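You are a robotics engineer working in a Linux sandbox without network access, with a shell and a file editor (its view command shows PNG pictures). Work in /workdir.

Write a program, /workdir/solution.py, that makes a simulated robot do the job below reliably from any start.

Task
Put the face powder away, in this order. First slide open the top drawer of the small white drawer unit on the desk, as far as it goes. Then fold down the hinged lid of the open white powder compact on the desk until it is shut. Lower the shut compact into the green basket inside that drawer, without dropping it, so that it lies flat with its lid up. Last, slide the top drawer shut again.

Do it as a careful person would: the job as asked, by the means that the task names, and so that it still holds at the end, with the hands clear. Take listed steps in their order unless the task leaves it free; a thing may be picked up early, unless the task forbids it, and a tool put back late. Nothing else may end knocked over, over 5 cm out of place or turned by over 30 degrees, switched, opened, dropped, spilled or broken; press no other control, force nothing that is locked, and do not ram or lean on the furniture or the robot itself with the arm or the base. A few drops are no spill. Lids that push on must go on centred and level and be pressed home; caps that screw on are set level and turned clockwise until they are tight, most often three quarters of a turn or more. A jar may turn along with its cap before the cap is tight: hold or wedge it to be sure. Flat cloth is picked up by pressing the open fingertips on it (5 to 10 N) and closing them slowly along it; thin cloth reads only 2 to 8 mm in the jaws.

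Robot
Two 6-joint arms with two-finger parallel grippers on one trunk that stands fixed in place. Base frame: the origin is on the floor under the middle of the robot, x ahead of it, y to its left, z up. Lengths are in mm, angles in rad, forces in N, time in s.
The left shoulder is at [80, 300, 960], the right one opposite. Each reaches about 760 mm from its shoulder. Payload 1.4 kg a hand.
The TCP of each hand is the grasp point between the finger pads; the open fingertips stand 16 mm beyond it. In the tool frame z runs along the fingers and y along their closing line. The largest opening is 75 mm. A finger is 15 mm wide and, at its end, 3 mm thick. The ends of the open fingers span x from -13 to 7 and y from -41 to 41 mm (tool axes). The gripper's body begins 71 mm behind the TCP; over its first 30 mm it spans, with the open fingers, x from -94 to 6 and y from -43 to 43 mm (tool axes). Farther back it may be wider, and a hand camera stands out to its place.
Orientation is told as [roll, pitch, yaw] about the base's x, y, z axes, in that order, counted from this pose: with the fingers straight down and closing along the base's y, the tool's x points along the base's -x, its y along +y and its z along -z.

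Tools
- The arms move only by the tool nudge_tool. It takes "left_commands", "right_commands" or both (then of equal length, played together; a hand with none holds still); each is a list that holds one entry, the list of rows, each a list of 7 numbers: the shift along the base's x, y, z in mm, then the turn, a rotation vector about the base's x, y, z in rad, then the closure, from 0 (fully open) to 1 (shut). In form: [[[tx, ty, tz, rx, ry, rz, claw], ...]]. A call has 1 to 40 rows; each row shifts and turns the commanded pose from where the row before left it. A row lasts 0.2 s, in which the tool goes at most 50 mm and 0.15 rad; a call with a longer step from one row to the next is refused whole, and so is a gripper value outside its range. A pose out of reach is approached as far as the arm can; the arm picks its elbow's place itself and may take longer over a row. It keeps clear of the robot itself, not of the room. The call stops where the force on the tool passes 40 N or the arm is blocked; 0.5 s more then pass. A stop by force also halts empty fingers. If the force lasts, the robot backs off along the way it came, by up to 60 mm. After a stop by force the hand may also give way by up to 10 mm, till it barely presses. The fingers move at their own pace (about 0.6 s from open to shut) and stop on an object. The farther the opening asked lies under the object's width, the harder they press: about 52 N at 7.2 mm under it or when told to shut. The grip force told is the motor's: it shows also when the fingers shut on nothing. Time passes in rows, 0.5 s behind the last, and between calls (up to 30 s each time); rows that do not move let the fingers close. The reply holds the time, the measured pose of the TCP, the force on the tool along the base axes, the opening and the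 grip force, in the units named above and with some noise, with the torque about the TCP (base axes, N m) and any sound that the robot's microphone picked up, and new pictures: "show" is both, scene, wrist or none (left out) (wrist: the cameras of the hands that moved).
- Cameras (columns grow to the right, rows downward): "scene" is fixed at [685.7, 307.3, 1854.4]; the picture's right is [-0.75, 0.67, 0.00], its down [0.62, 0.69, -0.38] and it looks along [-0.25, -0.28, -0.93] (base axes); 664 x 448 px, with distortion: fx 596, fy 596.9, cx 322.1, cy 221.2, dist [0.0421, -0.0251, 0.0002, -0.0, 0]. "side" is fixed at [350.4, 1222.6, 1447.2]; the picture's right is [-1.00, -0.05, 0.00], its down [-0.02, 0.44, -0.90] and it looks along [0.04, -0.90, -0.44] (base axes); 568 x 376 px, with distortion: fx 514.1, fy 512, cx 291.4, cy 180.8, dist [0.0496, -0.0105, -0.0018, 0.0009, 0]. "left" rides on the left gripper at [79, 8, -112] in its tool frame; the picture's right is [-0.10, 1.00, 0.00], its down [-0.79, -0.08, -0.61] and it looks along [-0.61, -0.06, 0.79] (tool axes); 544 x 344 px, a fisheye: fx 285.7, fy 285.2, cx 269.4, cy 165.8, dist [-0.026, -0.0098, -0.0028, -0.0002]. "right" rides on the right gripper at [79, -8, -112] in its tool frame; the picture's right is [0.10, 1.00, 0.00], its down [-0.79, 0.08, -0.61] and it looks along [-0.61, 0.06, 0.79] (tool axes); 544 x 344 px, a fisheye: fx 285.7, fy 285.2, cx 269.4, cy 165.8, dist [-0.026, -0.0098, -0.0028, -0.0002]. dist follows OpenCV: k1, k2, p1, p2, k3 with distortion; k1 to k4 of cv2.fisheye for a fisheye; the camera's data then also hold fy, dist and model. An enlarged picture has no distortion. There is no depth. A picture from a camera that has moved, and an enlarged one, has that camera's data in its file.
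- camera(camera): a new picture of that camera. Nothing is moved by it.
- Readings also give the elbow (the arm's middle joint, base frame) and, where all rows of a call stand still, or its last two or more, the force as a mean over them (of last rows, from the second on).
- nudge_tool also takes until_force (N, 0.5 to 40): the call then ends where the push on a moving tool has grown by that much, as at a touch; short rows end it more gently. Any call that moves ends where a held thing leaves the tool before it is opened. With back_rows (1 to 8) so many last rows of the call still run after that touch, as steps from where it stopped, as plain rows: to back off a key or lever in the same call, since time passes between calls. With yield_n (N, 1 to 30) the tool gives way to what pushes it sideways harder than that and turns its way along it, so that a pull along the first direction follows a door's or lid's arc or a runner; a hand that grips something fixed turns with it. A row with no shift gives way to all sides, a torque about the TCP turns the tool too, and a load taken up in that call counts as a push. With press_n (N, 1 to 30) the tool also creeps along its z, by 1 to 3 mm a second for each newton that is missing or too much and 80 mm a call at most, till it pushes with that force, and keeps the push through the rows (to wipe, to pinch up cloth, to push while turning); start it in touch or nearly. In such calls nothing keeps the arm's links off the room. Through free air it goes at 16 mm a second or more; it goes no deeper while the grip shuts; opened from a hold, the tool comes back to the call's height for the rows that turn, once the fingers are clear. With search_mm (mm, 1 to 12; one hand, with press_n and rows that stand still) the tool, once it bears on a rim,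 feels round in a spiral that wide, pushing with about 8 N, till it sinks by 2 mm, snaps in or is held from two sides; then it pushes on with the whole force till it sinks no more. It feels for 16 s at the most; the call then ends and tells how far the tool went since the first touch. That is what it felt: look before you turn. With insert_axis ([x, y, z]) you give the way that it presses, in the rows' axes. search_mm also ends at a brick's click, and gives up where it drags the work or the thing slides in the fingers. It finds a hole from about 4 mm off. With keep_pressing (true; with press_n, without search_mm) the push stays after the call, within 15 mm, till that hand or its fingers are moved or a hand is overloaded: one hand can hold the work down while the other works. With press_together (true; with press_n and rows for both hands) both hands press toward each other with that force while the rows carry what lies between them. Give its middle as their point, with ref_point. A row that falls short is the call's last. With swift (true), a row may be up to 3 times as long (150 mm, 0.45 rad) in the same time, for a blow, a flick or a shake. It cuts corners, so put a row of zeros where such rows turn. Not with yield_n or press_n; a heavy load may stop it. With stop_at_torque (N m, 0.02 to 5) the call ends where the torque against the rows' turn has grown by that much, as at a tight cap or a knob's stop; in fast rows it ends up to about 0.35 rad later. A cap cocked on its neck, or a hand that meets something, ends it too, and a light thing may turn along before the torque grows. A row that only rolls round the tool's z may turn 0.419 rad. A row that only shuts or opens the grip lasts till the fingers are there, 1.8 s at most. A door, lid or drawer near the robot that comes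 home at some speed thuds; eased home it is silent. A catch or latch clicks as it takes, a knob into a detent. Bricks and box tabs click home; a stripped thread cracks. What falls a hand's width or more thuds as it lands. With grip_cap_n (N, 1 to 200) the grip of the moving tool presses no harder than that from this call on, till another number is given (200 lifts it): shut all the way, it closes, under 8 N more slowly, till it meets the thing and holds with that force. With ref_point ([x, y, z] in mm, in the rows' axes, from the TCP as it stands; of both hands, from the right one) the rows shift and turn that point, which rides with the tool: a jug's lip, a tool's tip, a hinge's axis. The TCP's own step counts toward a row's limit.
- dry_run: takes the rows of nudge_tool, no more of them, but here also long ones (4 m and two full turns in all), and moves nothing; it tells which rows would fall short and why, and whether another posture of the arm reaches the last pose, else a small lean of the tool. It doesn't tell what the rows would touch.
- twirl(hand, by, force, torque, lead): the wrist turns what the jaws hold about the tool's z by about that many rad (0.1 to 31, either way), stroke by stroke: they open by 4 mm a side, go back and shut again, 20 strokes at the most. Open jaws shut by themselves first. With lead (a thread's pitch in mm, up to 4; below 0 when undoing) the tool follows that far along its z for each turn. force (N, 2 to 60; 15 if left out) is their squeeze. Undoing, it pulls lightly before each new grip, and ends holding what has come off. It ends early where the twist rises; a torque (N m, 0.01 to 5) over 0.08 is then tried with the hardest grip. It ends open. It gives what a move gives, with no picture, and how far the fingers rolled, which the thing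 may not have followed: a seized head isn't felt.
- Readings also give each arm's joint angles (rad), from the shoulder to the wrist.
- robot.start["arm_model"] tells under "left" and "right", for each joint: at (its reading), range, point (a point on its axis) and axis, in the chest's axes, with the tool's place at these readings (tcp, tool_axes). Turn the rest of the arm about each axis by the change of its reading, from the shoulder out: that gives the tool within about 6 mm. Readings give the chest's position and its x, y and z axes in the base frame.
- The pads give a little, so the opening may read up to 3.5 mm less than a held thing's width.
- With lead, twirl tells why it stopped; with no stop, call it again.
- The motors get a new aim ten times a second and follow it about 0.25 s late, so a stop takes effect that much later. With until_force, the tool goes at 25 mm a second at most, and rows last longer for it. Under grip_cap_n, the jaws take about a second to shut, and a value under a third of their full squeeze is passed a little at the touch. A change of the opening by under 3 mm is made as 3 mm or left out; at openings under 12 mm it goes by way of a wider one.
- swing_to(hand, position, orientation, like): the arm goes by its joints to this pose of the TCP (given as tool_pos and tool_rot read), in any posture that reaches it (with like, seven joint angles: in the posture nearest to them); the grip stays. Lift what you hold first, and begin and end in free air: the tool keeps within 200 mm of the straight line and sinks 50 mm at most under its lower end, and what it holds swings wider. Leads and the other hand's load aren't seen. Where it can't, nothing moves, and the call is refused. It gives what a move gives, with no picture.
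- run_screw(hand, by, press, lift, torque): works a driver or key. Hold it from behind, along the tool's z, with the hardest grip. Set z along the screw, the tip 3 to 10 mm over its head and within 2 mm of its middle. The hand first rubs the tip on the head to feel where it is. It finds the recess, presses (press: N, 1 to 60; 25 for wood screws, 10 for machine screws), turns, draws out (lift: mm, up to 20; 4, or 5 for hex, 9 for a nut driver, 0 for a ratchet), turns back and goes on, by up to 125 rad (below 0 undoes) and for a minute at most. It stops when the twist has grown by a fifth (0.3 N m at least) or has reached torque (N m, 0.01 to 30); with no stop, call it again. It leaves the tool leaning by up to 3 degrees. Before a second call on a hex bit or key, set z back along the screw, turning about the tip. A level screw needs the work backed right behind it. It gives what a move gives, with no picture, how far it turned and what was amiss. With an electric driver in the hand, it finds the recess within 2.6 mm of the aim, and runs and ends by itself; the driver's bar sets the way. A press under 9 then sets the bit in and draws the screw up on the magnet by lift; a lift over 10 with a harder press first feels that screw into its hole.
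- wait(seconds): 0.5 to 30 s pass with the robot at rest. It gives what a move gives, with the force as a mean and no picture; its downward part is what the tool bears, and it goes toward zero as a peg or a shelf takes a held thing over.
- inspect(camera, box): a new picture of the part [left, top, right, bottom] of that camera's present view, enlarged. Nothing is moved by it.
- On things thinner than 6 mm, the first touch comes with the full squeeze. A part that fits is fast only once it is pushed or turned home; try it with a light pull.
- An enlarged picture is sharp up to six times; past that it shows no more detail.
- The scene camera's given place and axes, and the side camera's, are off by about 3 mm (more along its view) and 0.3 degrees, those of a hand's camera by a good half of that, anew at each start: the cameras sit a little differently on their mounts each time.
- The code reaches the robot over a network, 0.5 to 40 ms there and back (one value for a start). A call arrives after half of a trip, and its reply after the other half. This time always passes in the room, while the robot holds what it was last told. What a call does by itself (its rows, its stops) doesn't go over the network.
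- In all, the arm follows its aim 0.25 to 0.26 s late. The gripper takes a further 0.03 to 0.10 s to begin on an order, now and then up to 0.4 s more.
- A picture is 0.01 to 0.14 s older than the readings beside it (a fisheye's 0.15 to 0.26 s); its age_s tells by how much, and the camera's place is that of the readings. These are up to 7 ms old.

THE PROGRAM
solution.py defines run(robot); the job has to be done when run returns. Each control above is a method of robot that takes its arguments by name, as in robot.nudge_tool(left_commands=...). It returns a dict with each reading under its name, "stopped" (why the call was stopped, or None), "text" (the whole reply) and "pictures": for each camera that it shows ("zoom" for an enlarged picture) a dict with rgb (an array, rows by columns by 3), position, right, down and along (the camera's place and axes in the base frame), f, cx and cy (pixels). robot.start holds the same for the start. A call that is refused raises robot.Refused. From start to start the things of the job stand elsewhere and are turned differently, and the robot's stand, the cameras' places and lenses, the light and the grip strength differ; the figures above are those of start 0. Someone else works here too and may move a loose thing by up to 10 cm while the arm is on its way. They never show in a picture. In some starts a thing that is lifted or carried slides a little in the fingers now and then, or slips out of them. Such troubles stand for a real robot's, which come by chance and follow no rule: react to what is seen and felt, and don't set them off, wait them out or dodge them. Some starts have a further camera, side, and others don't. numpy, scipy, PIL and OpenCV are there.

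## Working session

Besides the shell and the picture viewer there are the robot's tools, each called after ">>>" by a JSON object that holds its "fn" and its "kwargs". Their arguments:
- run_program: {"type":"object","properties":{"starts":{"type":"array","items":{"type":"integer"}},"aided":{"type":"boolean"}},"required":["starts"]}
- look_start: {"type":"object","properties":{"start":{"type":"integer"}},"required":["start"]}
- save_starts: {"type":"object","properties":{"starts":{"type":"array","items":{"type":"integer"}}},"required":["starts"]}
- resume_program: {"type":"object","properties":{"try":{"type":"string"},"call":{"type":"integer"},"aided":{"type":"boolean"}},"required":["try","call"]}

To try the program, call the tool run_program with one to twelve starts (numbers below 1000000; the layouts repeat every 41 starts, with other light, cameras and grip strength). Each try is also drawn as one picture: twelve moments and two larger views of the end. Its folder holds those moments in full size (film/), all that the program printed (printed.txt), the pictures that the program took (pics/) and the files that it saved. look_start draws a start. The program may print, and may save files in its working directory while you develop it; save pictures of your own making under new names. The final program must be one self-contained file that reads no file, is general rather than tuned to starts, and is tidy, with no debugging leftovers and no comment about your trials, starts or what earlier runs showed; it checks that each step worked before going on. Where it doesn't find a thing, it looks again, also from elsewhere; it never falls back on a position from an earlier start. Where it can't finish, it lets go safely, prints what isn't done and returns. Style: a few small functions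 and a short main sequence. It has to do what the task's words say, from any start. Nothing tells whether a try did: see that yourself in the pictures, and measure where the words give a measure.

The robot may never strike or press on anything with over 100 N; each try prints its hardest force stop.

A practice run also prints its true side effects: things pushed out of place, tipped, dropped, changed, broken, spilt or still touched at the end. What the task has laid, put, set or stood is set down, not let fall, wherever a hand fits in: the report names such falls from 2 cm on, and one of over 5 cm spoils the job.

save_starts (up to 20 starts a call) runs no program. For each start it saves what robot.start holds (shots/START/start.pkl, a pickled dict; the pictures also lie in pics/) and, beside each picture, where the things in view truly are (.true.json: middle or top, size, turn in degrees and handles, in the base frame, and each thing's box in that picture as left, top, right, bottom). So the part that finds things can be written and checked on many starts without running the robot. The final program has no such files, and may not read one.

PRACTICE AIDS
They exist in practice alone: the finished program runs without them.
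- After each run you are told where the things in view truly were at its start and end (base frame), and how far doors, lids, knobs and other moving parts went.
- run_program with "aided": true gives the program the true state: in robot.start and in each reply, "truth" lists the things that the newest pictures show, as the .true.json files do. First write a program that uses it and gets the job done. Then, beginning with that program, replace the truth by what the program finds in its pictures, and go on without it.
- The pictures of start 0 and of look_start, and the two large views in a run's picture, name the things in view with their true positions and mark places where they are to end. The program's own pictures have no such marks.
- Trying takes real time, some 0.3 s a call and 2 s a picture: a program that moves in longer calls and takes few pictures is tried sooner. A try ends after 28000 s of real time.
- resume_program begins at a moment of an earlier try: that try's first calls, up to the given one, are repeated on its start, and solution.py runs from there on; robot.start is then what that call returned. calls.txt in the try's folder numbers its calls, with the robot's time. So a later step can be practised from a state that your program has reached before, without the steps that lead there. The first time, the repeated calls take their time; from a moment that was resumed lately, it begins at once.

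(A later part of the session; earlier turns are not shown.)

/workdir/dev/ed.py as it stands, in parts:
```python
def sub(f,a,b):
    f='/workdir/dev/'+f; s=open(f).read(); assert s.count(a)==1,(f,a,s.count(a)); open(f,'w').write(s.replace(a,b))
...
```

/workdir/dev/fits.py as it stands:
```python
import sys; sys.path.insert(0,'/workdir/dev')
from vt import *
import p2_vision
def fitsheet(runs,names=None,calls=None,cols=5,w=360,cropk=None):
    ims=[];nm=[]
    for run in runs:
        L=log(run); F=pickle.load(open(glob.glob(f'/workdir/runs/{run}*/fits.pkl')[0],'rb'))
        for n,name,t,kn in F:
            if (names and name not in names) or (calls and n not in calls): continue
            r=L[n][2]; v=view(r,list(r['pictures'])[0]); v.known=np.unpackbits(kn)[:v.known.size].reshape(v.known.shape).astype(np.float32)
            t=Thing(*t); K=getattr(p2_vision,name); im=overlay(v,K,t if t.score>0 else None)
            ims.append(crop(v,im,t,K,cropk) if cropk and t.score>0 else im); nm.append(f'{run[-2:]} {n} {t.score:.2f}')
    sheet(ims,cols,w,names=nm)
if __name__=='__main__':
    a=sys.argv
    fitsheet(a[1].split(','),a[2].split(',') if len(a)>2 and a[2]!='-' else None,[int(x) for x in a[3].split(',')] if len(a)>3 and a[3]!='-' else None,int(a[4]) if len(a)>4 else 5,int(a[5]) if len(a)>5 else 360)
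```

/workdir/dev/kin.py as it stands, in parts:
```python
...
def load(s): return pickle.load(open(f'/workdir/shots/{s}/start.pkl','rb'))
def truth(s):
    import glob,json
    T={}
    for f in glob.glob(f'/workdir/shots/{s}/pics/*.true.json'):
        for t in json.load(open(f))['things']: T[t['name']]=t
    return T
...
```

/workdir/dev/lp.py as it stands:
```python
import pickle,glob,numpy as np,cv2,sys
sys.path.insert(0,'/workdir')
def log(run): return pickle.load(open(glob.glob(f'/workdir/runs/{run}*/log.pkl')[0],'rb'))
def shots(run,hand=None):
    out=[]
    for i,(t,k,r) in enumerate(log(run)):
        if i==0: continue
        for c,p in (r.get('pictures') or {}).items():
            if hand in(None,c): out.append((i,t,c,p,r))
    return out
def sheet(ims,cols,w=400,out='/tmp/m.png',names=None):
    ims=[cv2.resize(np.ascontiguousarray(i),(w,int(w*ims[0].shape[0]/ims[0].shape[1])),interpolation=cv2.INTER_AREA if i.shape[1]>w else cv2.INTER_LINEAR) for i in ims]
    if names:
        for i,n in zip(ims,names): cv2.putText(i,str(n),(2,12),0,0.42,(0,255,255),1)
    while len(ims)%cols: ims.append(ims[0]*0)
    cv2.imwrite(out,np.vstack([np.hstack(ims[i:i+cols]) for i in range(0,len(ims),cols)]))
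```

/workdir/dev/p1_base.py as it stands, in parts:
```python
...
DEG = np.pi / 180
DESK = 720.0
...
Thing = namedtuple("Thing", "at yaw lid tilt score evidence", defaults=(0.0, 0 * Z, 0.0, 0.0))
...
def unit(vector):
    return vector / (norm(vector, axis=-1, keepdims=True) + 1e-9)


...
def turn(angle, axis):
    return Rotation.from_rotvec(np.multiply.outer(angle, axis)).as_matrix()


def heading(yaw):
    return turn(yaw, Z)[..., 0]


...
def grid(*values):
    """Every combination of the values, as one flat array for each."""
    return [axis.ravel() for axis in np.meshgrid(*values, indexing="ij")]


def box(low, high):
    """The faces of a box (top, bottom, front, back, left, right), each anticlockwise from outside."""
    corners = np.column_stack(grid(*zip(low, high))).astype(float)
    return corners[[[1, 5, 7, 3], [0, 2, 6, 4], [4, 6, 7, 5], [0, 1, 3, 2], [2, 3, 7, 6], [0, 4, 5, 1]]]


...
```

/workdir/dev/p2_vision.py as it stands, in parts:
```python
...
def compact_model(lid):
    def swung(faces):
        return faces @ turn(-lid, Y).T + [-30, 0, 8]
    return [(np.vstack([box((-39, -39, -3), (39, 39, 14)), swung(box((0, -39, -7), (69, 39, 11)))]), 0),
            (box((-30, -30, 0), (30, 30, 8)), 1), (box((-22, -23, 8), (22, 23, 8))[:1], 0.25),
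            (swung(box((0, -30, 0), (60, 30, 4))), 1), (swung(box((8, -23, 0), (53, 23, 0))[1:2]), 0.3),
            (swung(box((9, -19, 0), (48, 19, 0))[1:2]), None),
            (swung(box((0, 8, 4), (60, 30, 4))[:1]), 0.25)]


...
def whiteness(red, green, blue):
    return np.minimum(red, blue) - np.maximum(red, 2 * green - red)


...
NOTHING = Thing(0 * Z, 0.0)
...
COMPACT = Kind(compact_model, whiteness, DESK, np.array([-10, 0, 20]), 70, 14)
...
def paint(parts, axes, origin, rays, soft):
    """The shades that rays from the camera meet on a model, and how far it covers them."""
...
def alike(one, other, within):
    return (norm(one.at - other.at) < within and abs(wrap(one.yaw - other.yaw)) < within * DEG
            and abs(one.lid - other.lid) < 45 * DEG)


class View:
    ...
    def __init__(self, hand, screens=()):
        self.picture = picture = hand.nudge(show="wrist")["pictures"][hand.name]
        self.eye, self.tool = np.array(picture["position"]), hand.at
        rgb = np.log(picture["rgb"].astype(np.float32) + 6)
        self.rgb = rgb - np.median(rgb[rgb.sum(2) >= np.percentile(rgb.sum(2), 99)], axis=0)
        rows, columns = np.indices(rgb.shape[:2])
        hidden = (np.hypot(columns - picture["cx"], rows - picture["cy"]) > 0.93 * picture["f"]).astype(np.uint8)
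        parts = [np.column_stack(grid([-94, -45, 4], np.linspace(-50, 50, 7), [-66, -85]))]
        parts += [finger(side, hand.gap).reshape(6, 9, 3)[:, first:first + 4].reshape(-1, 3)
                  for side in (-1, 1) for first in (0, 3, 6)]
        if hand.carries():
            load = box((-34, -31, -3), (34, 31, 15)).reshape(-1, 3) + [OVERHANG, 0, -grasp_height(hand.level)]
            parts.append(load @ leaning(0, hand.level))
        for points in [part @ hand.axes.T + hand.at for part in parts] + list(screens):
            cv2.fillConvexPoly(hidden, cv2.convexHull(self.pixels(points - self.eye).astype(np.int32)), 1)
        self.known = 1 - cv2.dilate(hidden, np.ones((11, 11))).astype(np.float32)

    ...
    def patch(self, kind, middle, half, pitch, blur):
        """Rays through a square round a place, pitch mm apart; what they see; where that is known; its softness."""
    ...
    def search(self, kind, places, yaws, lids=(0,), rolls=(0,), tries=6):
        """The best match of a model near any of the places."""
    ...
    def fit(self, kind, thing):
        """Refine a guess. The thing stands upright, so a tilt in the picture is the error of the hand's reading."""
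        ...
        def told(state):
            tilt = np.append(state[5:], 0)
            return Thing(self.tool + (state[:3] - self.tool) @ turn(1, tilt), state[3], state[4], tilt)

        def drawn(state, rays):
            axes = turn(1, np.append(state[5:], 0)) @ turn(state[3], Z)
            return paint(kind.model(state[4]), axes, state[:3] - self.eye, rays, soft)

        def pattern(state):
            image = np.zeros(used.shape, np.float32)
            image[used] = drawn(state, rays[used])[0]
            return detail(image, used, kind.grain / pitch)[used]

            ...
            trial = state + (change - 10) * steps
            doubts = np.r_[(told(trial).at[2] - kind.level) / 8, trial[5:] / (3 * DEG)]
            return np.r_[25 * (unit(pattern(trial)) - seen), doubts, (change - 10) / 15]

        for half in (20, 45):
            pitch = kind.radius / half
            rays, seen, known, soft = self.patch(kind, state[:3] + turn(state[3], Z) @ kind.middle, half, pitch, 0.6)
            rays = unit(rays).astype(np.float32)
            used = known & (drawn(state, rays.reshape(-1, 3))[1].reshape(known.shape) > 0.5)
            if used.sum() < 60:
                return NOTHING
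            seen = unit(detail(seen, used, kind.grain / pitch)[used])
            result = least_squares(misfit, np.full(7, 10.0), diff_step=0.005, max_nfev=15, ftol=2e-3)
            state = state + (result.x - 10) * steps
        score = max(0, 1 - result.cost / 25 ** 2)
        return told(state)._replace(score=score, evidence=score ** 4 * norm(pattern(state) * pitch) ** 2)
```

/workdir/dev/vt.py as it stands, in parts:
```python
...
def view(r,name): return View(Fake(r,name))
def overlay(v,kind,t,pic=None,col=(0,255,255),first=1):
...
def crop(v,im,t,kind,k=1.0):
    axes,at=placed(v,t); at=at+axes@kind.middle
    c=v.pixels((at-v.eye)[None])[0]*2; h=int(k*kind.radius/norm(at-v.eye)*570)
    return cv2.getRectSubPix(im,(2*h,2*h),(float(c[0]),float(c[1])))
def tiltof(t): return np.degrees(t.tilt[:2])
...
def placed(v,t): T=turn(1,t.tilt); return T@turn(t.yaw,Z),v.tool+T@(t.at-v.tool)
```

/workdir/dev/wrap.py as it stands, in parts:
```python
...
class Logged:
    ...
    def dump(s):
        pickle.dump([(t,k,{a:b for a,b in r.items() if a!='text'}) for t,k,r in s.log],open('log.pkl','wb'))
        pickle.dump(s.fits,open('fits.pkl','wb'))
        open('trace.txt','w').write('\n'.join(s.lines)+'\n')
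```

View /tmp/m.png

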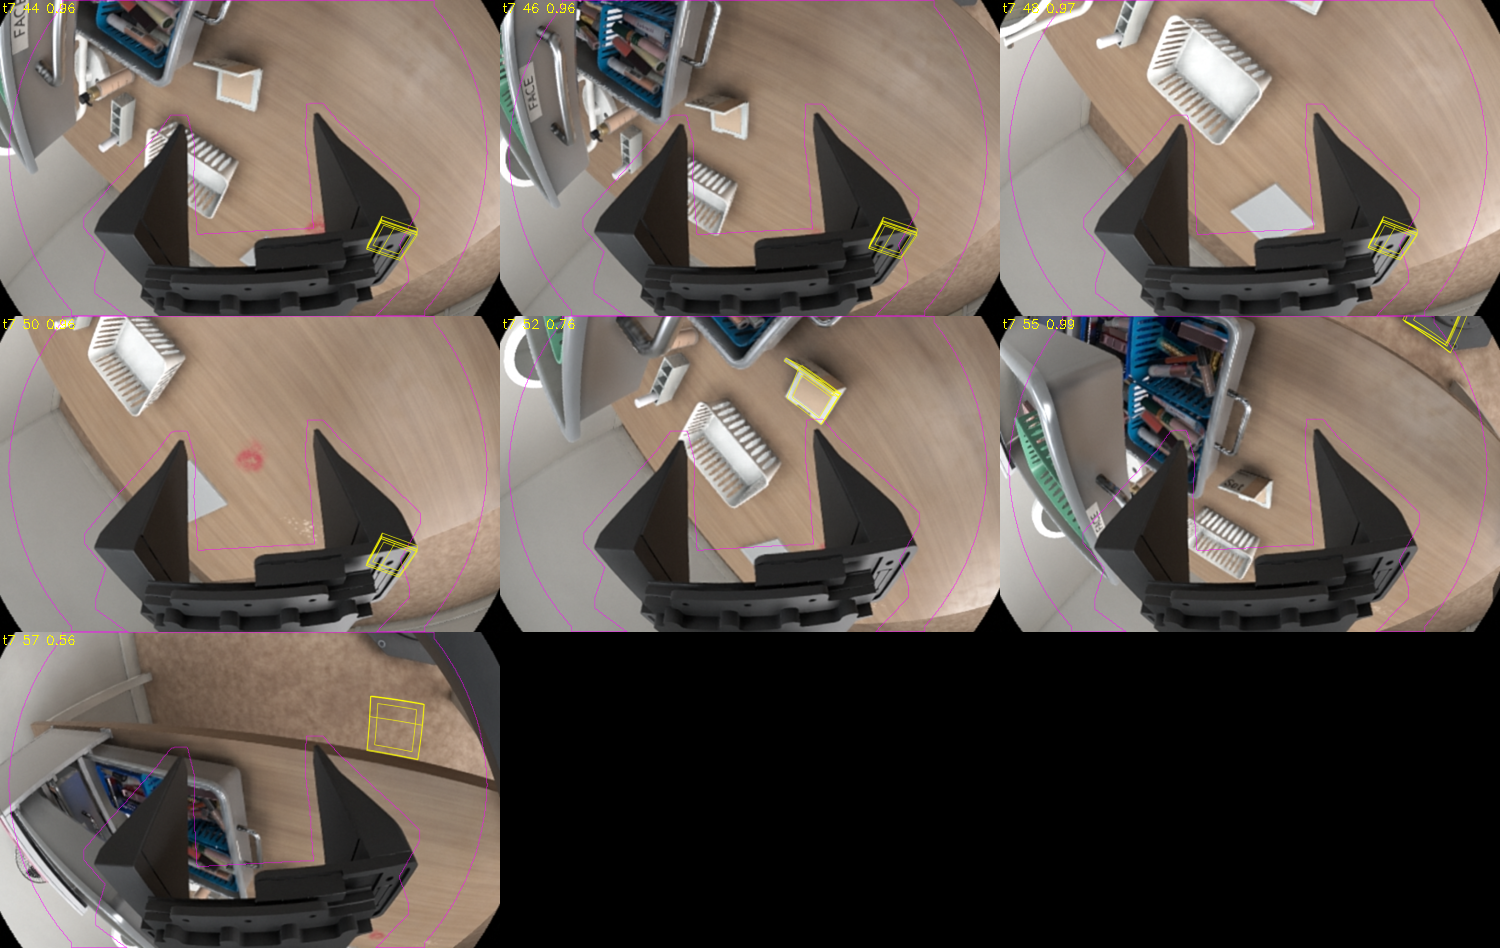

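View /workdir/runs/017_start7/pics/000_scene.png

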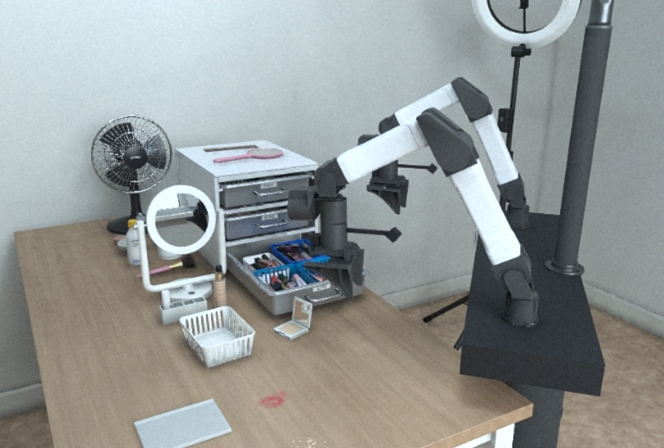

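```bash
cd /workdir; cat dev/vt.py; cat /tmp/c.py; cat dev/build.py
```

```text
import sys,time; sys.path.insert(0,'/workdir/dev')
from lp import *
from p2_vision import *
np.set_printoptions(precision=1,suppress=True,linewidth=170)
class Fake(Hand):
    level=None
    def __init__(s,r,name): s.name=name; s.heard=''; s.r=r; s.read(r)
    def nudge(s,*a,**k): return s.r
def view(r,name): return View(Fake(r,name))
def overlay(v,kind,t,pic=None,col=(0,255,255),first=1):
    im=np.ascontiguousarray(v.picture['rgb'][...,::-1]) if pic is None else pic
    if pic is None:
        im=cv2.resize(im,None,fx=2,fy=2,interpolation=cv2.INTER_CUBIC)
        c,_=cv2.findContours(cv2.resize(v.known,None,fx=2,fy=2).astype(np.uint8),cv2.RETR_LIST,cv2.CHAIN_APPROX_SIMPLE); cv2.drawContours(im,c,-1,(255,0,255),1)
    if t is None: return im
    axes,at=placed(v,t)
    for faces,sh in kind.model(t.lid)[first:]:
        for q in faces@axes.T+at-v.eye:
            if np.cross(q[1]-q[0],q[2]-q[1])@q[0]>0: continue
            P=np.vstack([np.linspace(q[i],q[(i+1)%4],8) for i in range(4)])
            cv2.polylines(im,[((v.pixels(P)*2+0.5)*16).astype(np.int32)],True,col,1,cv2.LINE_AA,4)
    return im
def crop(v,im,t,kind,k=1.0):
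    axes,at=placed(v,t); at=at+axes@kind.middle
    c=v.pixels((at-v.eye)[None])[0]*2; h=int(k*kind.radius/norm(at-v.eye)*570)
    return cv2.getRectSubPix(im,(2*h,2*h),(float(c[0]),float(c[1])))
def tiltof(t): return np.degrees(t.tilt[:2])
def tr(r,name):
    for t in r.get('truth',[]):
        if t['name']==name: return t
def placed(v,t): T=turn(1,t.tilt); return T@turn(t.yaw,Z),v.tool+T@(t.at-v.tool)
import sys; sys.path.insert(0,'/workdir/dev')
from vt import *
from kin import load,truth
ims=[];names=[]
x,y=grid(np.arange(230,660,70),np.arange(30,530,70)); places=np.c_[x,y,0*x+DESK]
def one(r,c,name):
    v=view(r,'left'); t0=time.time()
    t=v.search(COMPACT,places,np.arange(0,360,20)*DEG,np.array([0,100])*DEG)
    e=t.at-np.array(c['centre'])+[0,0,4]
    print(name,e,round(wrap(t.yaw-(c['yaw']-90)*DEG)/DEG),'lid',round(t.lid/DEG),tiltof(t),round(t.score,2),round(t.evidence),round(time.time()-t0,1))
    ims.append(crop(v,overlay(v,COMPACT,t),t,COMPACT,1.1)); names.append(f'{name} {t.score:.2f}')
for s in range(30): one(load(s),truth(s)['setting powder compact'],s)
for s in (2,3,4,6):
    for j in (4,5):
        r=shots(f'010_start{s}')[j][4]; one(r,tr(r,'setting powder compact'),f'{s}.{j}')
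sheet(ims,8,200,names=names)
import sys,re
src=''
for f in('p1_base','p2_vision','p3_plan','p4_task'):
    t=re.sub(r'^from p\d_\w+ import \*\n','\n\n',open(f'/workdir/dev/{f}.py').read()); src+=t
if 'final' not in sys.argv:
    src+='''

_run = run
def run(robot):
    import sys; sys.path.insert(0, '/workdir/dev')
    from wrap import Logged
    robot = Logged(robot); robot.watch(View, dict(COMPACT=COMPACT, UNIT=UNIT, BASKET=BASKET))
    try: _run(robot)
    finally: robot.dump()
'''
open('/workdir/solution.py','w').write(src); compile(src,'s','exec'); print(len(src.splitlines()),'lines')
```

```bash
cd /workdir; cat dev/lp.py | head -40; cat > /tmp/s7.py <<'E'
import sys; sys.path.insert(0,'/workdir/dev')
from vt import *
L=log('017_start7')
ims=[];nm=[]
for n in (44,46,52,55):
    r=L[n][2]; v=view(r,'left')
    c=np.array([565,245,720.])
    t0=v.fit(COMPACT,Thing(c,62*DEG,100*DEG))
    t1=v.search(COMPACT,[c],np.arange(0,360,20)*DEG,np.array([0,45,100])*DEG)
    for t in (t0,t1):
        print(n,t.at,round(t.yaw/DEG),round(t.lid/DEG),tiltof(t),round(t.score,2),round(t.evidence))
        ims.append(crop(v,overlay(v,COMPACT,t),t,COMPACT,1.3)); nm.append(f'{n} {t.score:.2f}')
    ims.append(crop(v,overlay(v,COMPACT,None),t0,COMPACT,1.3)); nm.append('')
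    f=np.clip(whiteness(*cv2.split(v.rgb))*200+200,0,255).astype(np.uint8); f=cv2.resize(cv2.merge([f]*3),None,fx=2,fy=2)
    ims.append(crop(v,f,t0,COMPACT,1.3)); nm.append('')
sheet(ims,4,260,names=nm)
E
python3 /tmp/s7.py
```

```text
import pickle,glob,numpy as np,cv2,sys
sys.path.insert(0,'/workdir')
def log(run): return pickle.load(open(glob.glob(f'/workdir/runs/{run}*/log.pkl')[0],'rb'))
def shots(run,hand=None):
    out=[]
    for i,(t,k,r) in enumerate(log(run)):
        if i==0: continue
        for c,p in (r.get('pictures') or {}).items():
            if hand in(None,c): out.append((i,t,c,p,r))
    return out
def sheet(ims,cols,w=400,out='/tmp/m.png',names=None):
    ims=[cv2.resize(np.ascontiguousarray(i),(w,int(w*ims[0].shape[0]/ims[0].shape[1])),interpolation=cv2.INTER_AREA if i.shape[1]>w else cv2.INTER_LINEAR) for i in ims]
    if names:
        for i,n in zip(ims,names): cv2.putText(i,str(n),(2,12),0,0.42,(0,255,255),1)
    while len(ims)%cols: ims.append(ims[0]*0)
    cv2.imwrite(out,np.vstack([np.hstack(ims[i:i+cols]) for i in range(0,len(ims),cols)]))
44 [564.1 248.1 760.1] 67 102 [-2.   5.2] 0.25 3
44 [562.5 240.6 727. ] 62 97 [-0.5 -3.9] 0.79 288
46 [540.  229.7 771.7] 68 96 [0.2 3.3] 0.24 2
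46 [558.7 229.5 724.3] 62 94 [ 0.6 -4.2] 0.75 243
52 [588.2 291.7 743. ] 61 122 [-14.2   2.6] 0.74 200
52 [568.2 253.3 731.8] 61 103 [-4.4 -2. ] 0.78 231
55 [559.  230.9 721.3] 62 96 [-2.  -3.3] 0.87 315
55 [549.8 221.3 716.7] 62 92 [-0.3 -4.7] 0.77 256
```

View /tmp/m.png

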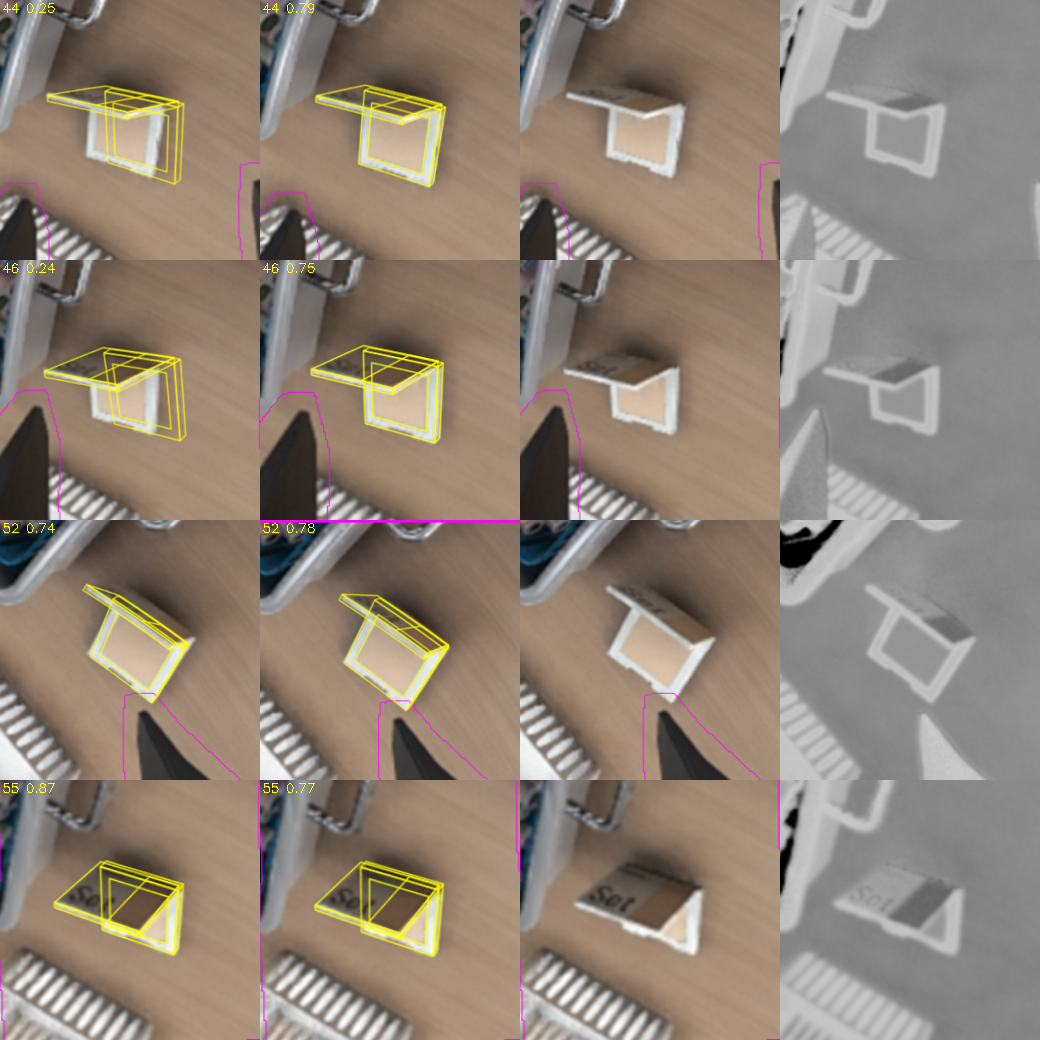

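```bash
cd /workdir; cat dev/wrap.py | head -70; cat > /tmp/ds.py <<'E'
import sys; sys.path.insert(0,'/workdir/dev')
from vt import *
from kin import load,truth
for s in range(30):
    c=truth(s)['setting powder compact']; print(s,np.round(c['centre']),round(c['yaw']-90),end=' | ')
print()
r=log('017_start7')[44]; print(r[0],r[1]); print([t for t in r[2]['truth'] if 'compact' in t['name']])
E
python3 /tmp/ds.py
```

```text
import pickle, numpy as np, sys, time, traceback
np.set_printoptions(precision=1,suppress=True,linewidth=170)
class Logged:
    def __init__(s,robot):
        s.r=robot; s.start=robot.start; s.Refused=robot.Refused; s.log=[('start',{},robot.start)]; s.truth={}; s.n=0; s.lines=[]; s.fits=[]
        s.note(robot.start)
    def note(s,r):
        for t in r.get('truth',[]): s.truth[t['name']]=t
    def brief(s,r):
        T={t['name']:t for t in r.get('truth',[])}; o=''
        if 'face drawer' in T: o+=f" D{T['face drawer']['now']:.0f}"
        c=T.get('setting powder compact')
        if c: o+=f" C{[int(v) for v in c['centre']]} y{(c['yaw']+90)%360-180:.0f} t{c['tilt']}"
        c=T.get('setting powder compact lid')
        if c: o+=f" L{c['now']:.0f}"
        c=T.get('green basket')
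        if c: o+=f" B{[int(v) for v in c['centre'][:2]]} y{c['yaw']:.0f}"
        return o.replace(', ',',')
    def __getattr__(s,name):
        def call(**k):
            f=sys._getframe(1); names=[]
            while f and f.f_code.co_name!='run': names.append(f.f_code.co_name); f=f.f_back
            tag='/'.join([n for n in names[::-1] if n not in('nudge','__init__','go','shut_compact','stow')][-2:])
            r=getattr(s.r,name)(**k); s.n+=1
            s.log.append((tag,k,r)); s.note(r)
            line=f"{s.n:3d} {tag}"
            for h in('left','right'):
                if h+'_commands' in k:
                    d=np.sum(k[h+'_commands'][0],0)
                    line+=f" t{r['clock']:.0f} d{d[:3].round().astype(int).tolist()} p{np.round(r[h+'_tool_pos']).astype(int).tolist()} F{np.round(r[h+'_force']).astype(int).tolist()} g{r[h+'_finger_gap']:.0f}".replace(', ',',')
            ex=[f'!{a}: {str(v)[:50]}' for a,v in r.items() if not any(w in a for w in ('_tool_','_force','_torque','_gap','_joint','_elbow','chest','allow','truth','pictures','text','clock','stopped','taken',' force'))]
            s.lines.append(' '.join([line,('!'+r['stopped'][:110] if r['stopped'] else ''),*ex,s.brief(r) if r.get('pictures') else '']))
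            return r
        return call
    def watch(s,View,kinds):
        depth=[0]
        for m in('fit','search','follow'):
            def wrapped(v,kind,*a,_f=getattr(View,m),_m=m,**k):
                depth[0]+=1
                try: t=_f(v,kind,*a,**k)
                finally: depth[0]-=1
                if not depth[0]:
                    name=[n for n,x in kinds.items() if x.model is kind.model][0]
                    s.fits.append((s.n,name,tuple(t),np.packbits(v.known>0)))
                    s.lines.append(f"      = {_m} {name} {t.at.round().astype(int).tolist()} y{(np.degrees(t.yaw)+180)%360-180:.0f} L{np.degrees(t.lid):.0f} tilt{np.degrees(t.tilt[:2])} s{t.score:.2f} e{t.evidence:.0f}".replace(', ',','))
                return t
            setattr(View,m,wrapped)
    def dump(s):
        pickle.dump([(t,k,{a:b for a,b in r.items() if a!='text'}) for t,k,r in s.log],open('log.pkl','wb'))
        pickle.dump(s.fits,open('fits.pkl','wb'))
        open('trace.txt','w').write('\n'.join(s.lines)+'\n')
0 [366. 386. 724.] -156 | 1 [436. 267. 724.] -196 | 2 [414. 127. 724.] -172 | 3 [428. 332. 724.] 30 | 4 [392. 251. 724.] -151 | 5 [293. 274. 724.] 27 | 6 [479. 371. 724.] -123 | 7 [565. 245. 724.] 62 | 8 [375. 117. 724.] -150 | 9 [409. 284. 724.] -244 | 10 [456. 322. 724.] -151 | 11 [453. 132. 724.] -130 | 12 [431. 411. 724.] -185 | 13 [316. 258. 724.] -222 | 14 [426. 327. 724.] -40 | 15 [429. 173. 724.] -57 | 16 [461. 342. 724.] -25 | 17 [327. 198. 724.] -81 | 18 [499. 354. 724.] -220 | 19 [483. 227. 724.] 57 | 20 [421. 192. 724.] -14 | 21 [439. 206. 724.] -48 | 22 [357. 306. 724.] 66 | 23 [449. 180. 724.] -176 | 24 [337. 404. 724.] -133 | 25 [422. 170. 724.] -256 | 26 [453. 314. 724.] -17 | 27 [394. 231. 724.] -111 | 28 [331. 298. 724.] 60 | 29 [436. 260. 724.]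 -114 | 
find_compact/look_at {'left_commands': [[[0.0, 0.0, 0.0, 0.0, 0.0, 0.0, 0.0]]], 'show': 'wrist'}
[{'name': 'setting powder compact lid', 'centre': [548.0, 213.0, 758.0], 'moves': 'turns', 'axis': [0.88, -0.47, 0.0], 'pivot': [551.0, 219.0, 728.0], 'now': 100.0, 'shut_open': [0.0, 125.0]}, {'name': 'setting powder compact', 'centre': [565.0, 245.0, 724.0], 'size': [60.0, 60.0, 8.0], 'yaw': 152.0, 'tilt': 0, 'foot_top_z': [720.0, 728.0]}]
```

```bash
cd /workdir; cat > /tmp/ds.py <<'E'
import sys; sys.path.insert(0,'/workdir/dev')
from vt import *
import os
from multiprocessing import Pool
def one(run):
    out=[]
    L=log(run); T={}
    for n,(tag,k,r) in enumerate(L):
        for t in r.get('truth',[]): T[t['name']]=t
        if n==0 or 'left' not in (r.get('pictures') or {}): continue
        if not any(w in tag for w in ('find_compact','close_in','holds','press_lid')): continue
        c=T.get('setting powder compact'); l=T.get('setting powder compact lid')
        if not c or not l or c['tilt']>5: continue
        r={a:b for a,b in r.items() if a!='truth'}; r['pictures']={'left':r['pictures']['left']}
        true=Thing(np.array(c['centre'])-[0,0,4],(c['yaw']-90)*DEG,l['now']*DEG)
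        v=view(r,'left')
        t=v.search(COMPACT,[true.at],[true.yaw],[true.lid],tries=1)
        out.append((run,n,tag,r,tuple(true),tuple(t)))
    return out
if __name__=='__main__':
    runs=[os.path.basename(p) for p in sorted(glob.glob('/workdir/runs/01[4-7]_start*'))]
    glob_log=log
    with Pool(2) as p: D=sum(p.map(one,runs),[])
    pickle.dump(D,open('/workdir/dev/ds.pkl','wb')); print(len(D))
E
sed -i 's#runs/{run}\*/log.pkl#runs/{run}/log.pkl#' dev/lp.py; sed -i 's#runs/{run}\*/fits.pkl#runs/{run}/fits.pkl#' dev/fits.py; time OMP_NUM_THREADS=1 python3 /tmp/ds.py
```

```text
436
real	0m25.934s
user	0m49.456s
sys	0m1.026s
```

```bash
cd /workdir; cat > /tmp/sh.py <<'E'
import sys; sys.path.insert(0,'/workdir/dev')
from vt import *
D=pickle.load(open('dev/ds.pkl','rb'))
def parts(lid):
    def swung(faces): return faces @ turn(-lid, Y).T + [-30, 0, 8]
    b=box((-30,-30,0),(30,30,8)); l=swung(box((0,-30,0),(60,30,4)))
    return {'out':np.vstack([box((-39, -39, -3), (39, 39, 14)), swung(box((0, -39, -7), (69, 39, 11)))]),
     'bside':b[2:],'btop':b[:1],'powder':box((-22, -23, 8), (22, 23, 8))[:1],'lside':l[2:],'lin':l[1:2],'lout':l[:1],
     'frame':swung(box((8, -23, 0), (53, 23, 0))[1:2]),'mirror':swung(box((9, -19, 0), (48, 19, 0))[1:2]),'stripe':swung(box((0, 8, 4), (60, 30, 4))[:1])}
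rows={}
for run,n,tag,r,true,t in D:
    t=Thing(*t); true=Thing(*true)
    if t.score<0.7 or not alike(t,true,25): print(run,n,tag,round(t.score,2),round(t.evidence),t.at-true.at,round(true.lid/DEG)); continue
    v=view(r,'left'); axes,at=placed(v,t)
    rays,seen,known,soft=v.patch(COMPACT,at+axes@COMPACT.middle,45,70/45,0.6); rays=unit(rays).astype(np.float32).reshape(-1,3)
    P=parts(t.lid); names=list(P)
    A=np.array([paint([(P[k],1.0*(k==j)) for k in names],axes,at-v.eye,rays,soft)[0] for j in names[1:]]).T
    cov=paint([(P['out'],1)],axes,at-v.eye,rays,soft)[0]; u=(cov>0.5)&known.ravel()
    A=np.c_[A,np.ones(len(A))][u]; s=np.linalg.lstsq(np.vstack([A,0.05*np.eye(A.shape[1])]),np.r_[seen.ravel()[u],np.zeros(A.shape[1])],rcond=None)[0]
    area=(A>0.5).sum(0)
    key=0 if true.lid<10*DEG else 25 if true.lid<60*DEG else 100
    for k,val,a in zip(names[1:],s,area):
        if a>60: rows.setdefault((key,k),[]).append(val)
for k in sorted(rows): print(k,len(rows[k]),np.round(np.percentile(rows[k],[5,25,50,75,95]),2).tolist())
E
OMP_NUM_THREADS=1 python3 /tmp/sh.py
```

```text
014_start8 35 find_compact/look_at 0.0 0 [-375. -117. -720.] 100
014_start8 39 find_compact/look_at 0.0 0 [-375. -117. -720.] 100
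014_start8 41 find_compact/look_at 0.0 0 [-375. -117. -720.] 100
014_start8 43 find_compact/look_at 0.0 0 [-375. -117. -720.] 100
014_start8 45 find_compact/look_at 0.0 0 [-375. -117. -720.] 100
014_start8 47 find_compact/look_at 0.0 0 [-375. -117. -720.] 100
014_start8 49 find_compact/look_at 0.0 0 [-375. -117. -720.] 100
015_start16 45 find_compact/look_at 0.0 0 [-461. -342. -720.] 100
015_start17 41 find_compact/look_at 0.0 0 [-327. -198. -720.] 100
016_start19 47 find_compact/look_at 0.86 373 [13.  27.   6.3] 100
016_start19 49 find_compact/look_at 0.0 0 [-483. -227. -720.] 100
016_start19 51 find_compact/look_at 0.0 0 [-483. -227. -720.] 100
016_start20 44 find_compact/look_at 0.94 376 [ 30.1 -12.6  21.2] 100
016_start20 48 find_compact/look_at 0.92 607 [22.5 -6.2 10.3] 100
016_start26 42 find_compact/look_at 0.0 0 [-453. -314. -720.] 100
016_start26 44 find_compact/look_at 0.0 0 [-453. -314. -720.] 100
017_start20 44 find_compact/look_at 0.94 413 [ 27.5 -12.   14.9] 100
017_start20 48 find_compact/look_at 0.82 365 [ 28.5 -15.8   6.8] 100
017_start26 42 find_compact/look_at 0.0 0 [-453. -314. -720.] 100
017_start26 44 find_compact/look_at 0.0 0 [-453. -314. -720.] 100
017_start42 47 fold_lid/close_in 0.92 189 [17.8 -5.8 28.9] 100
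017_start44 42 find_compact/look_at 0.91 569 [21.1 13.2 -2.6] 100
017_start7 50 find_compact/look_at 0.0 0 [-565. -245. -720.] 100
017_start7 55 find_compact/look_at 0.78 259 [-13.5 -21.4  -1.3] 100
017_start7 57 find_compact/look_at 0.0 0 [-565. -245. -720.] 100
(0, 'bside') 135 [0.21, 0.26, 0.3, 0.33, 0.38]
(0, 'btop') 2 [0.23, 0.24, 0.25, 0.26, 0.26]
(0, 'lout') 171 [0.2, 0.26, 0.3, 0.35, 0.38]
(0, 'lside') 104 [0.21, 0.25, 0.28, 0.32, 0.35]
(0, 'stripe') 171 [0.03, 0.06, 0.08, 0.09, 0.12]
(25, 'bside') 36 [0.24, 0.29, 0.31, 0.34, 0.4]
(25, 'btop') 62 [0.22, 0.26, 0.28, 0.31, 0.37]
(25, 'lout') 75 [0.17, 0.23, 0.27, 0.31, 0.35]
(25, 'lside') 39 [0.24, 0.27, 0.29, 0.32, 0.4]
(25, 'powder') 43 [0.03, 0.04, 0.06, 0.08, 0.1]
(25, 'stripe') 75 [0.0, 0.02, 0.04, 0.06, 0.08]
(100, 'bside') 30 [0.22, 0.25, 0.27, 0.31, 0.36]
(100, 'btop') 153 [0.17, 0.25, 0.29, 0.33, 0.37]
(100, 'frame') 33 [-0.04, 0.01, 0.03, 0.06, 0.14]
(100, 'lin') 60 [0.2, 0.24, 0.28, 0.33, 0.39]
(100, 'lout') 5 [0.07, 0.08, 0.08, 0.14, 0.16]
(100, 'lside') 128 [0.19, 0.24, 0.28, 0.32, 0.36]
(100, 'mirror') 70 [-0.0, 0.04, 0.11, 0.19, 0.29]
(100, 'powder') 149 [-0.02, 0.02, 0.05, 0.08, 0.11]
(100, 'stripe') 4 [-0.13, -0.13, -0.12, -0.1, -0.08]
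```

```bash
cd /workdir; cat > /tmp/s7.py <<'E'
import sys; sys.path.insert(0,'/workdir/dev')
from vt import *
L=log('017_start7'); F=pickle.load(open('runs/017_start7/fits.pkl','rb'))
ims=[]
for n,name,t,kn in F:
    if n in (44,55):
        t=Thing(*t); v=view(L[n][2],'left'); axes,at=placed(v,t)
        print(at,v.eye,norm(at-v.eye))
        ims.append(crop(v,overlay(v,COMPACT,t),t,COMPACT,1.3))
        rays,seen,known,soft=v.patch(COMPACT,at+axes@COMPACT.middle,45,70/45,0.6)
        ims.append(cv2.merge([np.clip(seen*known*300+150,0,255).astype(np.uint8)]*3)); ims.append(cv2.merge([known.astype(np.uint8)*255]*3))
sheet(ims,3,300)
E
python3 /tmp/s7.py
```

```text
[388.3 490.7 748. ] [ 369.4  186.1 1024.4] 411.7342235697425
[234.7  47.6 720.6] [ 290.    52.6 1031.3] 315.63474304669757
```

View /tmp/m.png

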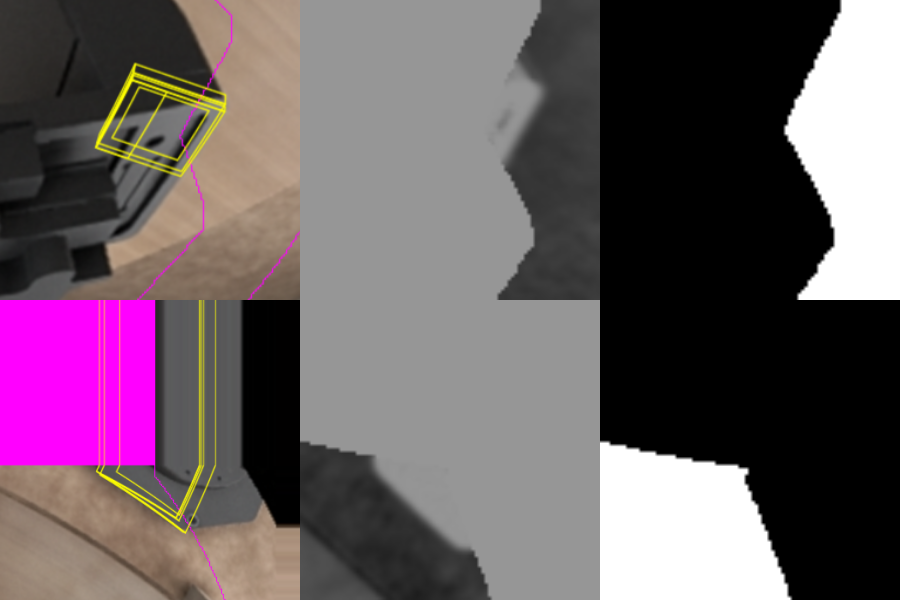

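```bash
cd /workdir/dev; cat ed.py; python3 - <<'E'
from ed import *
sub('p2_vision.py','''        return faces @ turn(-lid, Y).T + [-30, 0, 8]
    return [''','''        return faces @ turn(-lid, Y).T + [-30, 0, 8]
    back = np.interp(lid, [45 * DEG, 100 * DEG], [1, 0.4])
    return [''')
sub('p2_vision.py','''            (swung(box((0, 8, 4), (60, 30, 4))[:1]), 0.25)]''','''            (swung(box((0, -30, 4), (60, 30, 4))[:1]), back), (swung(box((0, 8, 4), (60, 30, 4))[:1]), back - 0.75)]''')
sub('p2_vision.py','''np.linspace(-50, 50, 7), [-66, -85]))]''','''np.linspace(-1, 1, 7) * max(50, hand.gap / 2 + 30), [-66, -85]))]''')
sub('p2_vision.py','''            used = known & (drawn(state, rays.reshape(-1, 3))[1].reshape(known.shape) > 0.5)
''','''            covered = drawn(state, rays.reshape(-1, 3))[1].reshape(known.shape) > 0.5
            used = known & covered
''')
sub('p2_vision.py','''        return told(state)._replace(score=score, evidence=score ** 4 * norm(pattern(state) * pitch) ** 2)''','''        evidence = score ** 4 * norm(pattern(state) * pitch) ** 2 * used.sum() / covered.sum()
        return told(state)._replace(score=score, evidence=evidence)''')
E
cd ..; cat > /tmp/ev.py <<'E'
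import sys; sys.path.insert(0,'/workdir/dev')
from vt import *
from multiprocessing import Pool
D=[d for d in pickle.load(open('dev/ds.pkl','rb')) if 'find_compact' in d[2]]
x,y=grid(np.arange(210,631,70),np.arange(10,501,70)); places=np.c_[x,y,0*x+DESK]
places=places[(places[:,:2]-[490,130])@heading(135*DEG)[:2]>-45]
def one(d):
    run,n,tag,r,true,t=d; true=Thing(*true)
    v=view(r,'left'); t0=time.time(); allf=[]
    of=v.fit
    def fit(k,th): x=of(k,th); allf.append(x); return x
    v.fit=fit
    t=v.search(COMPACT,places,np.arange(0,360,20)*DEG,np.array([0,45,100])*DEG)
    ok=alike(t,true,45)
    false=max([f for f in allf if norm(f.at-true.at)>70] or [NOTHING],key=lambda f:f.evidence)
    return run,n,ok,t.score,t.evidence,round(true.lid/DEG),norm(t.at-true.at),false.score,false.evidence,false.at,time.time()-t0,norm(v.eye-true.at),tuple(t),tuple(true)
if __name__=='__main__':
    print(len(D),len(places))
    with Pool(2) as p: R=p.map(one,D,1)
    pickle.dump(R,open('/tmp/ev.pkl','wb'))
    for r in R:
        if not r[2] or r[4]<300 or r[3]<0.8 or r[8]>120: print(r[0],r[1],r[2],'s%.2f e%.0f L%d err%.0f | false s%.2f e%.0f'%r[3:9],r[9],'d%.0f'%r[11])
    print('time',np.mean([r[10] for r in R]))
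    for lid in (0,25,100):
        e=[r[4] for r in R if r[2] and abs(r[5]-lid)<(10 if lid==0 else 20)]; print(lid,len(e),np.percentile(e,[0,5,25,50,95]))
E
time OMP_NUM_THREADS=1 python3 /tmp/ev.py
```

```text
def sub(f,a,b):
    f='/workdir/dev/'+f; s=open(f).read(); assert s.count(a)==1,(f,a,s.count(a)); open(f,'w').write(s.replace(a,b))
def func(f,name,text):
    import re
    f='/workdir/dev/'+f; s=open(f).read()
    m=re.search(r'^def '+name+r'\(.*?(?=\n\n\n|\n*\Z)',s,re.S|re.M); assert m,name
    open(f,'w').write(s[:m.start()]+text.strip('\n')+s[m.end():])
161 50
014_start11 35 False s0.62 e145 L100 err231 | false s0.62 e145 [576.3 327.2 723.8] d321
014_start11 50 True s0.97 e791 L100 err12 | false s0.73 e145 [200.6 136.3 735.3] d290
014_start11 77 True s0.96 e461 L50 err19 | false s0.69 e129 [588.8 336.  744.5] d317
014_start11 105 True s0.96 e481 L25 err15 | false s0.70 e136 [608.1 328.  749.9] d322
014_start11 118 True s0.96 e497 L0 err20 | false s0.72 e133 [566.7 295.6 746. ] d308
014_start5 36 False s0.92 e239 L100 err24 | false s0.55 e49 [661.4 335.1 728.9] d321
014_start5 67 True s0.95 e489 L15 err5 | false s0.71 e132 [581.  332.4 745.9] d325
014_start7 38 True s0.90 e575 L100 err10 | false s0.94 e120 [265.7 202.3 747.8] d355
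014_start7 40 True s0.90 e242 L100 err13 | false s0.93 e79 [242.6 181.7 749.1] d364
014_start7 95 True s0.94 e475 L20 err14 | false s0.72 e143 [643.7 297.  730.6] d322
014_start7 109 True s0.94 e465 L0 err23 | false s0.73 e143 [603.9 344.8 767.9] d328
014_start8 35 False s0.68 e127 L100 err227 | false s0.68 e127 [554.2 256.  721.6] d325
014_start8 37 False s0.99 e80 L100 err441 | false s0.99 e80 [552.8 520.3 712.9] d314
014_start8 39 False s0.82 e169 L100 err416 | false s0.82 e169 [551.2 490.3 773.3] d426
014_start8 41 False s0.67 e179 L100 err422 | false s0.67 e179 [560.7 496.  729.8] d512
014_start8 43 False s0.84 e87 L100 err277 | false s0.84 e87 [582.1 301.5 718.2] d380
014_start8 45 False s0.58 e110 L100 err278 | false s0.58 e110 [607.9 267.9 731.4] d363
014_start8 47 False s0.67 e185 L100 err437 | false s0.67 e185 [541.8 520.9 716.8] d366
014_start8 49 False s0.54 e79 L100 err276 | false s0.54 e79 [626.5 229.6 717.8] d333
014_start8 51 True s0.94 e673 L100 err7 | false s0.78 e217 [465.7 149.9 711.6] d325
015_start12 40 True s0.98 e246 L100 err8 | false s0.60 e71 [623.  355.7 738.7] d354
015_start12 70 True s0.96 e570 L27 err10 | false s0.70 e147 [584.3 352.  726.6] d321
015_start13 71 True s0.94 e516 L25 err7 | false s0.68 e128 [573.  264.1 728.9] d324
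015_start13 88 False s0.72 e164 L0 err270 | false s0.72 e164 [523.5 532.6 745.6] d391
015_start13 92 True s0.97 e492 L0 err16 | false s0.76 e166 [571.  292.8 759.6] d293
015_start14 43 True s0.94 e739 L100 err12 | false s0.86 e166 [540.8 481.5 738.5] d292
015_start14 86 True s0.96 e504 L0 err16 | false s0.75 e154 [578.9 292.2 732.9] d313
015_start15 43 True s0.95 e387 L100 err9 | false s0.73 e154 [558.4 250.8 718.7] d316
015_start15 45 True s0.92 e581 L100 err9 | false s0.63 e143 [576.3 275.4 719.7] d287
015_start16 43 False s0.58 e111 L100 err139 | false s0.58 e111 [598.9 324.6 721.6] d358
015_start16 45 False s0.72 e149 L100 err131 | false s0.72 e149 [560.2 258.8 736.4] d388
015_start16 47 True s0.88 e545 L100 err14 | false s0.68 e132 [625.9 310.6 727.9] d319
015_start16 77 True s0.96 e486 L23 err16 | false s0.72 e146 [603.1 318.4 754.2] d320
015_start17 39 True s0.86 e138 L100 err20 | false s0.99 e105 [553.  538.3 717.2] d312
015_start17 41 False s0.87 e137 L100 err390 | false s0.87 e137 [556.  510.7 762.7] d405
015_start17 43 True s0.88 e552 L100 err21 | false s0.72 e140 [562.3 243.2 732.3] d303
015_start17 45 True s0.90 e574 L100 err14 | false s0.78 e242 [315.1 296.7 747.2] d308
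015_start17 73 True s0.97 e473 L23 err13 | false s0.68 e125 [584.7 310.1 765.5] d323
016_start18 41 True s0.94 e570 L100 err15 | false s0.64 e139 [572.9 393.1 723.6] d344
016_start18 82 True s0.96 e535 L27 err15 | false s0.75 e167 [600.6 355.5 713.1] d326
016_start18 99 True s0.97 e527 L0 err21 | false s0.77 e128 [508.3 228.2 743.9] d305
016_start19 47 True s0.93 e493 L100 err10 | false s0.80 e187 [600.5 314.2 730.7] d351
016_start19 49 False s0.71 e151 L100 err205 | false s0.71 e151 [645.6 351.4 737.6] d320
016_start19 51 False s0.69 e115 L100 err193 | false s0.69 e115 [625.9 354.9 745.4] d339
016_start19 53 True s0.94 e556 L100 err15 | false s0.63 e147 [673.7 324.8 712.2] d316
016_start19 55 True s0.93 e248 L100 err16 | false s0.71 e127 [585.7 320.1 744.8] d402
016_start20 44 True s0.94 e241 L100 err43 | false s0.74 e155 [610.  302.9 717.6] d310
016_start20 76 True s0.96 e489 L18 err21 | false s0.71 e140 [616.3 325.  765.5] d319
016_start21 40 False s0.65 e103 L100 err199 | false s0.65 e103 [583.4 342.5 718. ] d319
016_start21 42 True s0.94 e204 L100 err11 | false s0.84 e69 [340.9 173.4 698.5] d321
016_start21 74 True s0.95 e470 L18 err16 | false s0.70 e137 [587.3 363.6 743.5] d323
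016_start22 45 True s0.95 e632 L100 err13 | false s0.75 e176 [583.  315.5 733.1] d318
016_start22 74 True s0.96 e513 L14 err5 | false s0.72 e158 [577.6 325.8 737.5] d322
016_start23 42 True s0.91 e489 L100 err6 | false s0.78 e134 [243.8 209.9 752. ] d341
016_start23 71 True s0.96 e576 L28 err8 | false s0.71 e132 [626.6 289.3 730.2] d322
016_start24 74 True s0.96 e557 L27 err7 | false s0.59 e123 [583.7 376.8 716.8] d323
016_start25 40 True s0.98 e296 L100 err11 | false s0.73 e144 [598.3 300.6 704.7] d306
016_start25 82 True s0.97 e528 L0 err17 | false s0.77 e127 [557.8 127.5 730.2] d315
016_start26 42 False s0.69 e111 L100 err201 | false s0.69 e111 [633.9 229.4 702.4] d378
016_start26 44 False s0.57 e19 L100 err186 | false s0.57 e19 [638.2 322.  707.7] d404
016_start26 46 True s0.89 e580 L100 err17 | false s0.88 e154 [595.4 426.7 750.1] d325
016_start27 43 True s0.93 e706 L100 err11 | false s0.66 e129 [419.3 303.9 729.3] d293
016_start27 92 False s0.91 e229 L15 err32 | false s0.85 e57 [592.7 260.6 739.8] d298
016_start28 43 True s0.95 e590 L100 err9 | false s0.85 e155 [521.3 501.4 722.9] d283
016_start28 83 True s0.96 e499 L0 err18 | false s0.96 e169 [490.7 503.3 726.2] d313
016_start29 42 False s0.97 e134 L100 err12 | false s0.00 e0 [0. 0. 0.] d356
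016_start29 44 True s0.92 e493 L100 err10 | false s0.78 e170 [463.5 342.7 733.1] d291
017_start19 47 True s0.93 e566 L100 err16 | false s0.75 e166 [643.3 307.  720.6] d296
017_start19 74 True s0.95 e531 L28 err11 | false s0.76 e171 [630.9 313.3 731.5] d319
017_start19 86 True s0.95 e481 L0 err15 | false s0.75 e128 [599.4 359.7 770.6] d323
017_start20 44 True s0.94 e291 L100 err31 | false s0.73 e144 [601.3 292.  718. ] d309
017_start20 48 False s0.96 e93 L100 err229 | false s0.96 e93 [615.2 312.2 726.5] d302
017_start20 78 True s0.96 e507 L15 err17 | false s0.73 e147 [612.8 294.6 728.9] d323
017_start26 42 False s0.68 e109 L100 err207 | false s0.68 e109 [633.3 211.6 713.5] d379
017_start26 44 False s0.56 e17 L100 err181 | false s0.56 e17 [633.1 318.4 707.1] d405
017_start26 46 True s0.89 e578 L100 err15 | false s0.87 e156 [596.6 423.  752.3] d324
017_start41 71 True s0.97 e562 L20 err3 | false s0.71 e142 [590.1 346.  736.1] d322
017_start42 41 True s0.97 e726 L100 err7 | false s0.74 e155 [599.7 291.1 711.2] d323
017_start42 50 True s0.94 e268 L100 err9 | false s0.65 e83 [196.2 350.4 732.4] d299
017_start42 82 True s0.96 e483 L26 err22 | false s0.68 e133 [607.2 329.  727.9] d323
017_start42 95 True s0.97 e507 L0 err17 | false s0.75 e155 [582.9 298.4 736.7] d308
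017_start43 43 False s0.75 e158 L100 err242 | false s0.75 e158 [595.7 287.1 709.6] d315
017_start43 45 True s0.86 e240 L100 err10 | false s0.78 e223 [529.2 146.8 708.5] d325
017_start43 73 True s0.94 e462 L13 err20 | false s0.76 e175 [594.8 280.1 731.4] d323
017_start44 40 True s0.95 e291 L100 err13 | false s0.97 e121 [524.  469.4 730.9] d345
017_start44 42 True s0.92 e593 L100 err14 | false s0.72 e140 [562.8 522.  716.4] d285
017_start44 71 True s0.96 e543 L29 err7 | false s0.71 e144 [572.8 268.5 738.8] d325
017_start44 83 True s0.96 e529 L29 err10 | false s0.82 e157 [511.8 476.6 751.4] d326
017_start44 85 True s0.96 e584 L29 err9 | false s0.74 e122 [556.5 281.7 764.8] d296
017_start44 99 True s0.97 e511 L0 err17 | false s0.88 e136 [436.2 431.5 762.2] d322
017_start7 44 True s0.92 e471 L100 err7 | false s0.73 e136 [615.  312.4 735.2] d367
017_start7 48 False s0.65 e103 L100 err126 | false s0.65 e103 [646.6 339.1 735.3] d328
017_start7 50 False s0.74 e159 L100 err120 | false s0.74 e159 [628.2 342.3 748.7] d367
017_start7 57 False s0.66 e72 L100 err270 | false s0.66 e72 [392.   38.4 731.8] d548
time 3.0238364601727596
0 30 [413.8 455.7 477.6 499.6 535.4]
25 36 [449.5 467.2 482.7 509.  585.6]
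100 65 [137.8 241.6 471.1 566.7 780.8]
real	4m5.088s
user	8m5.643s
sys	0m0.338s
```

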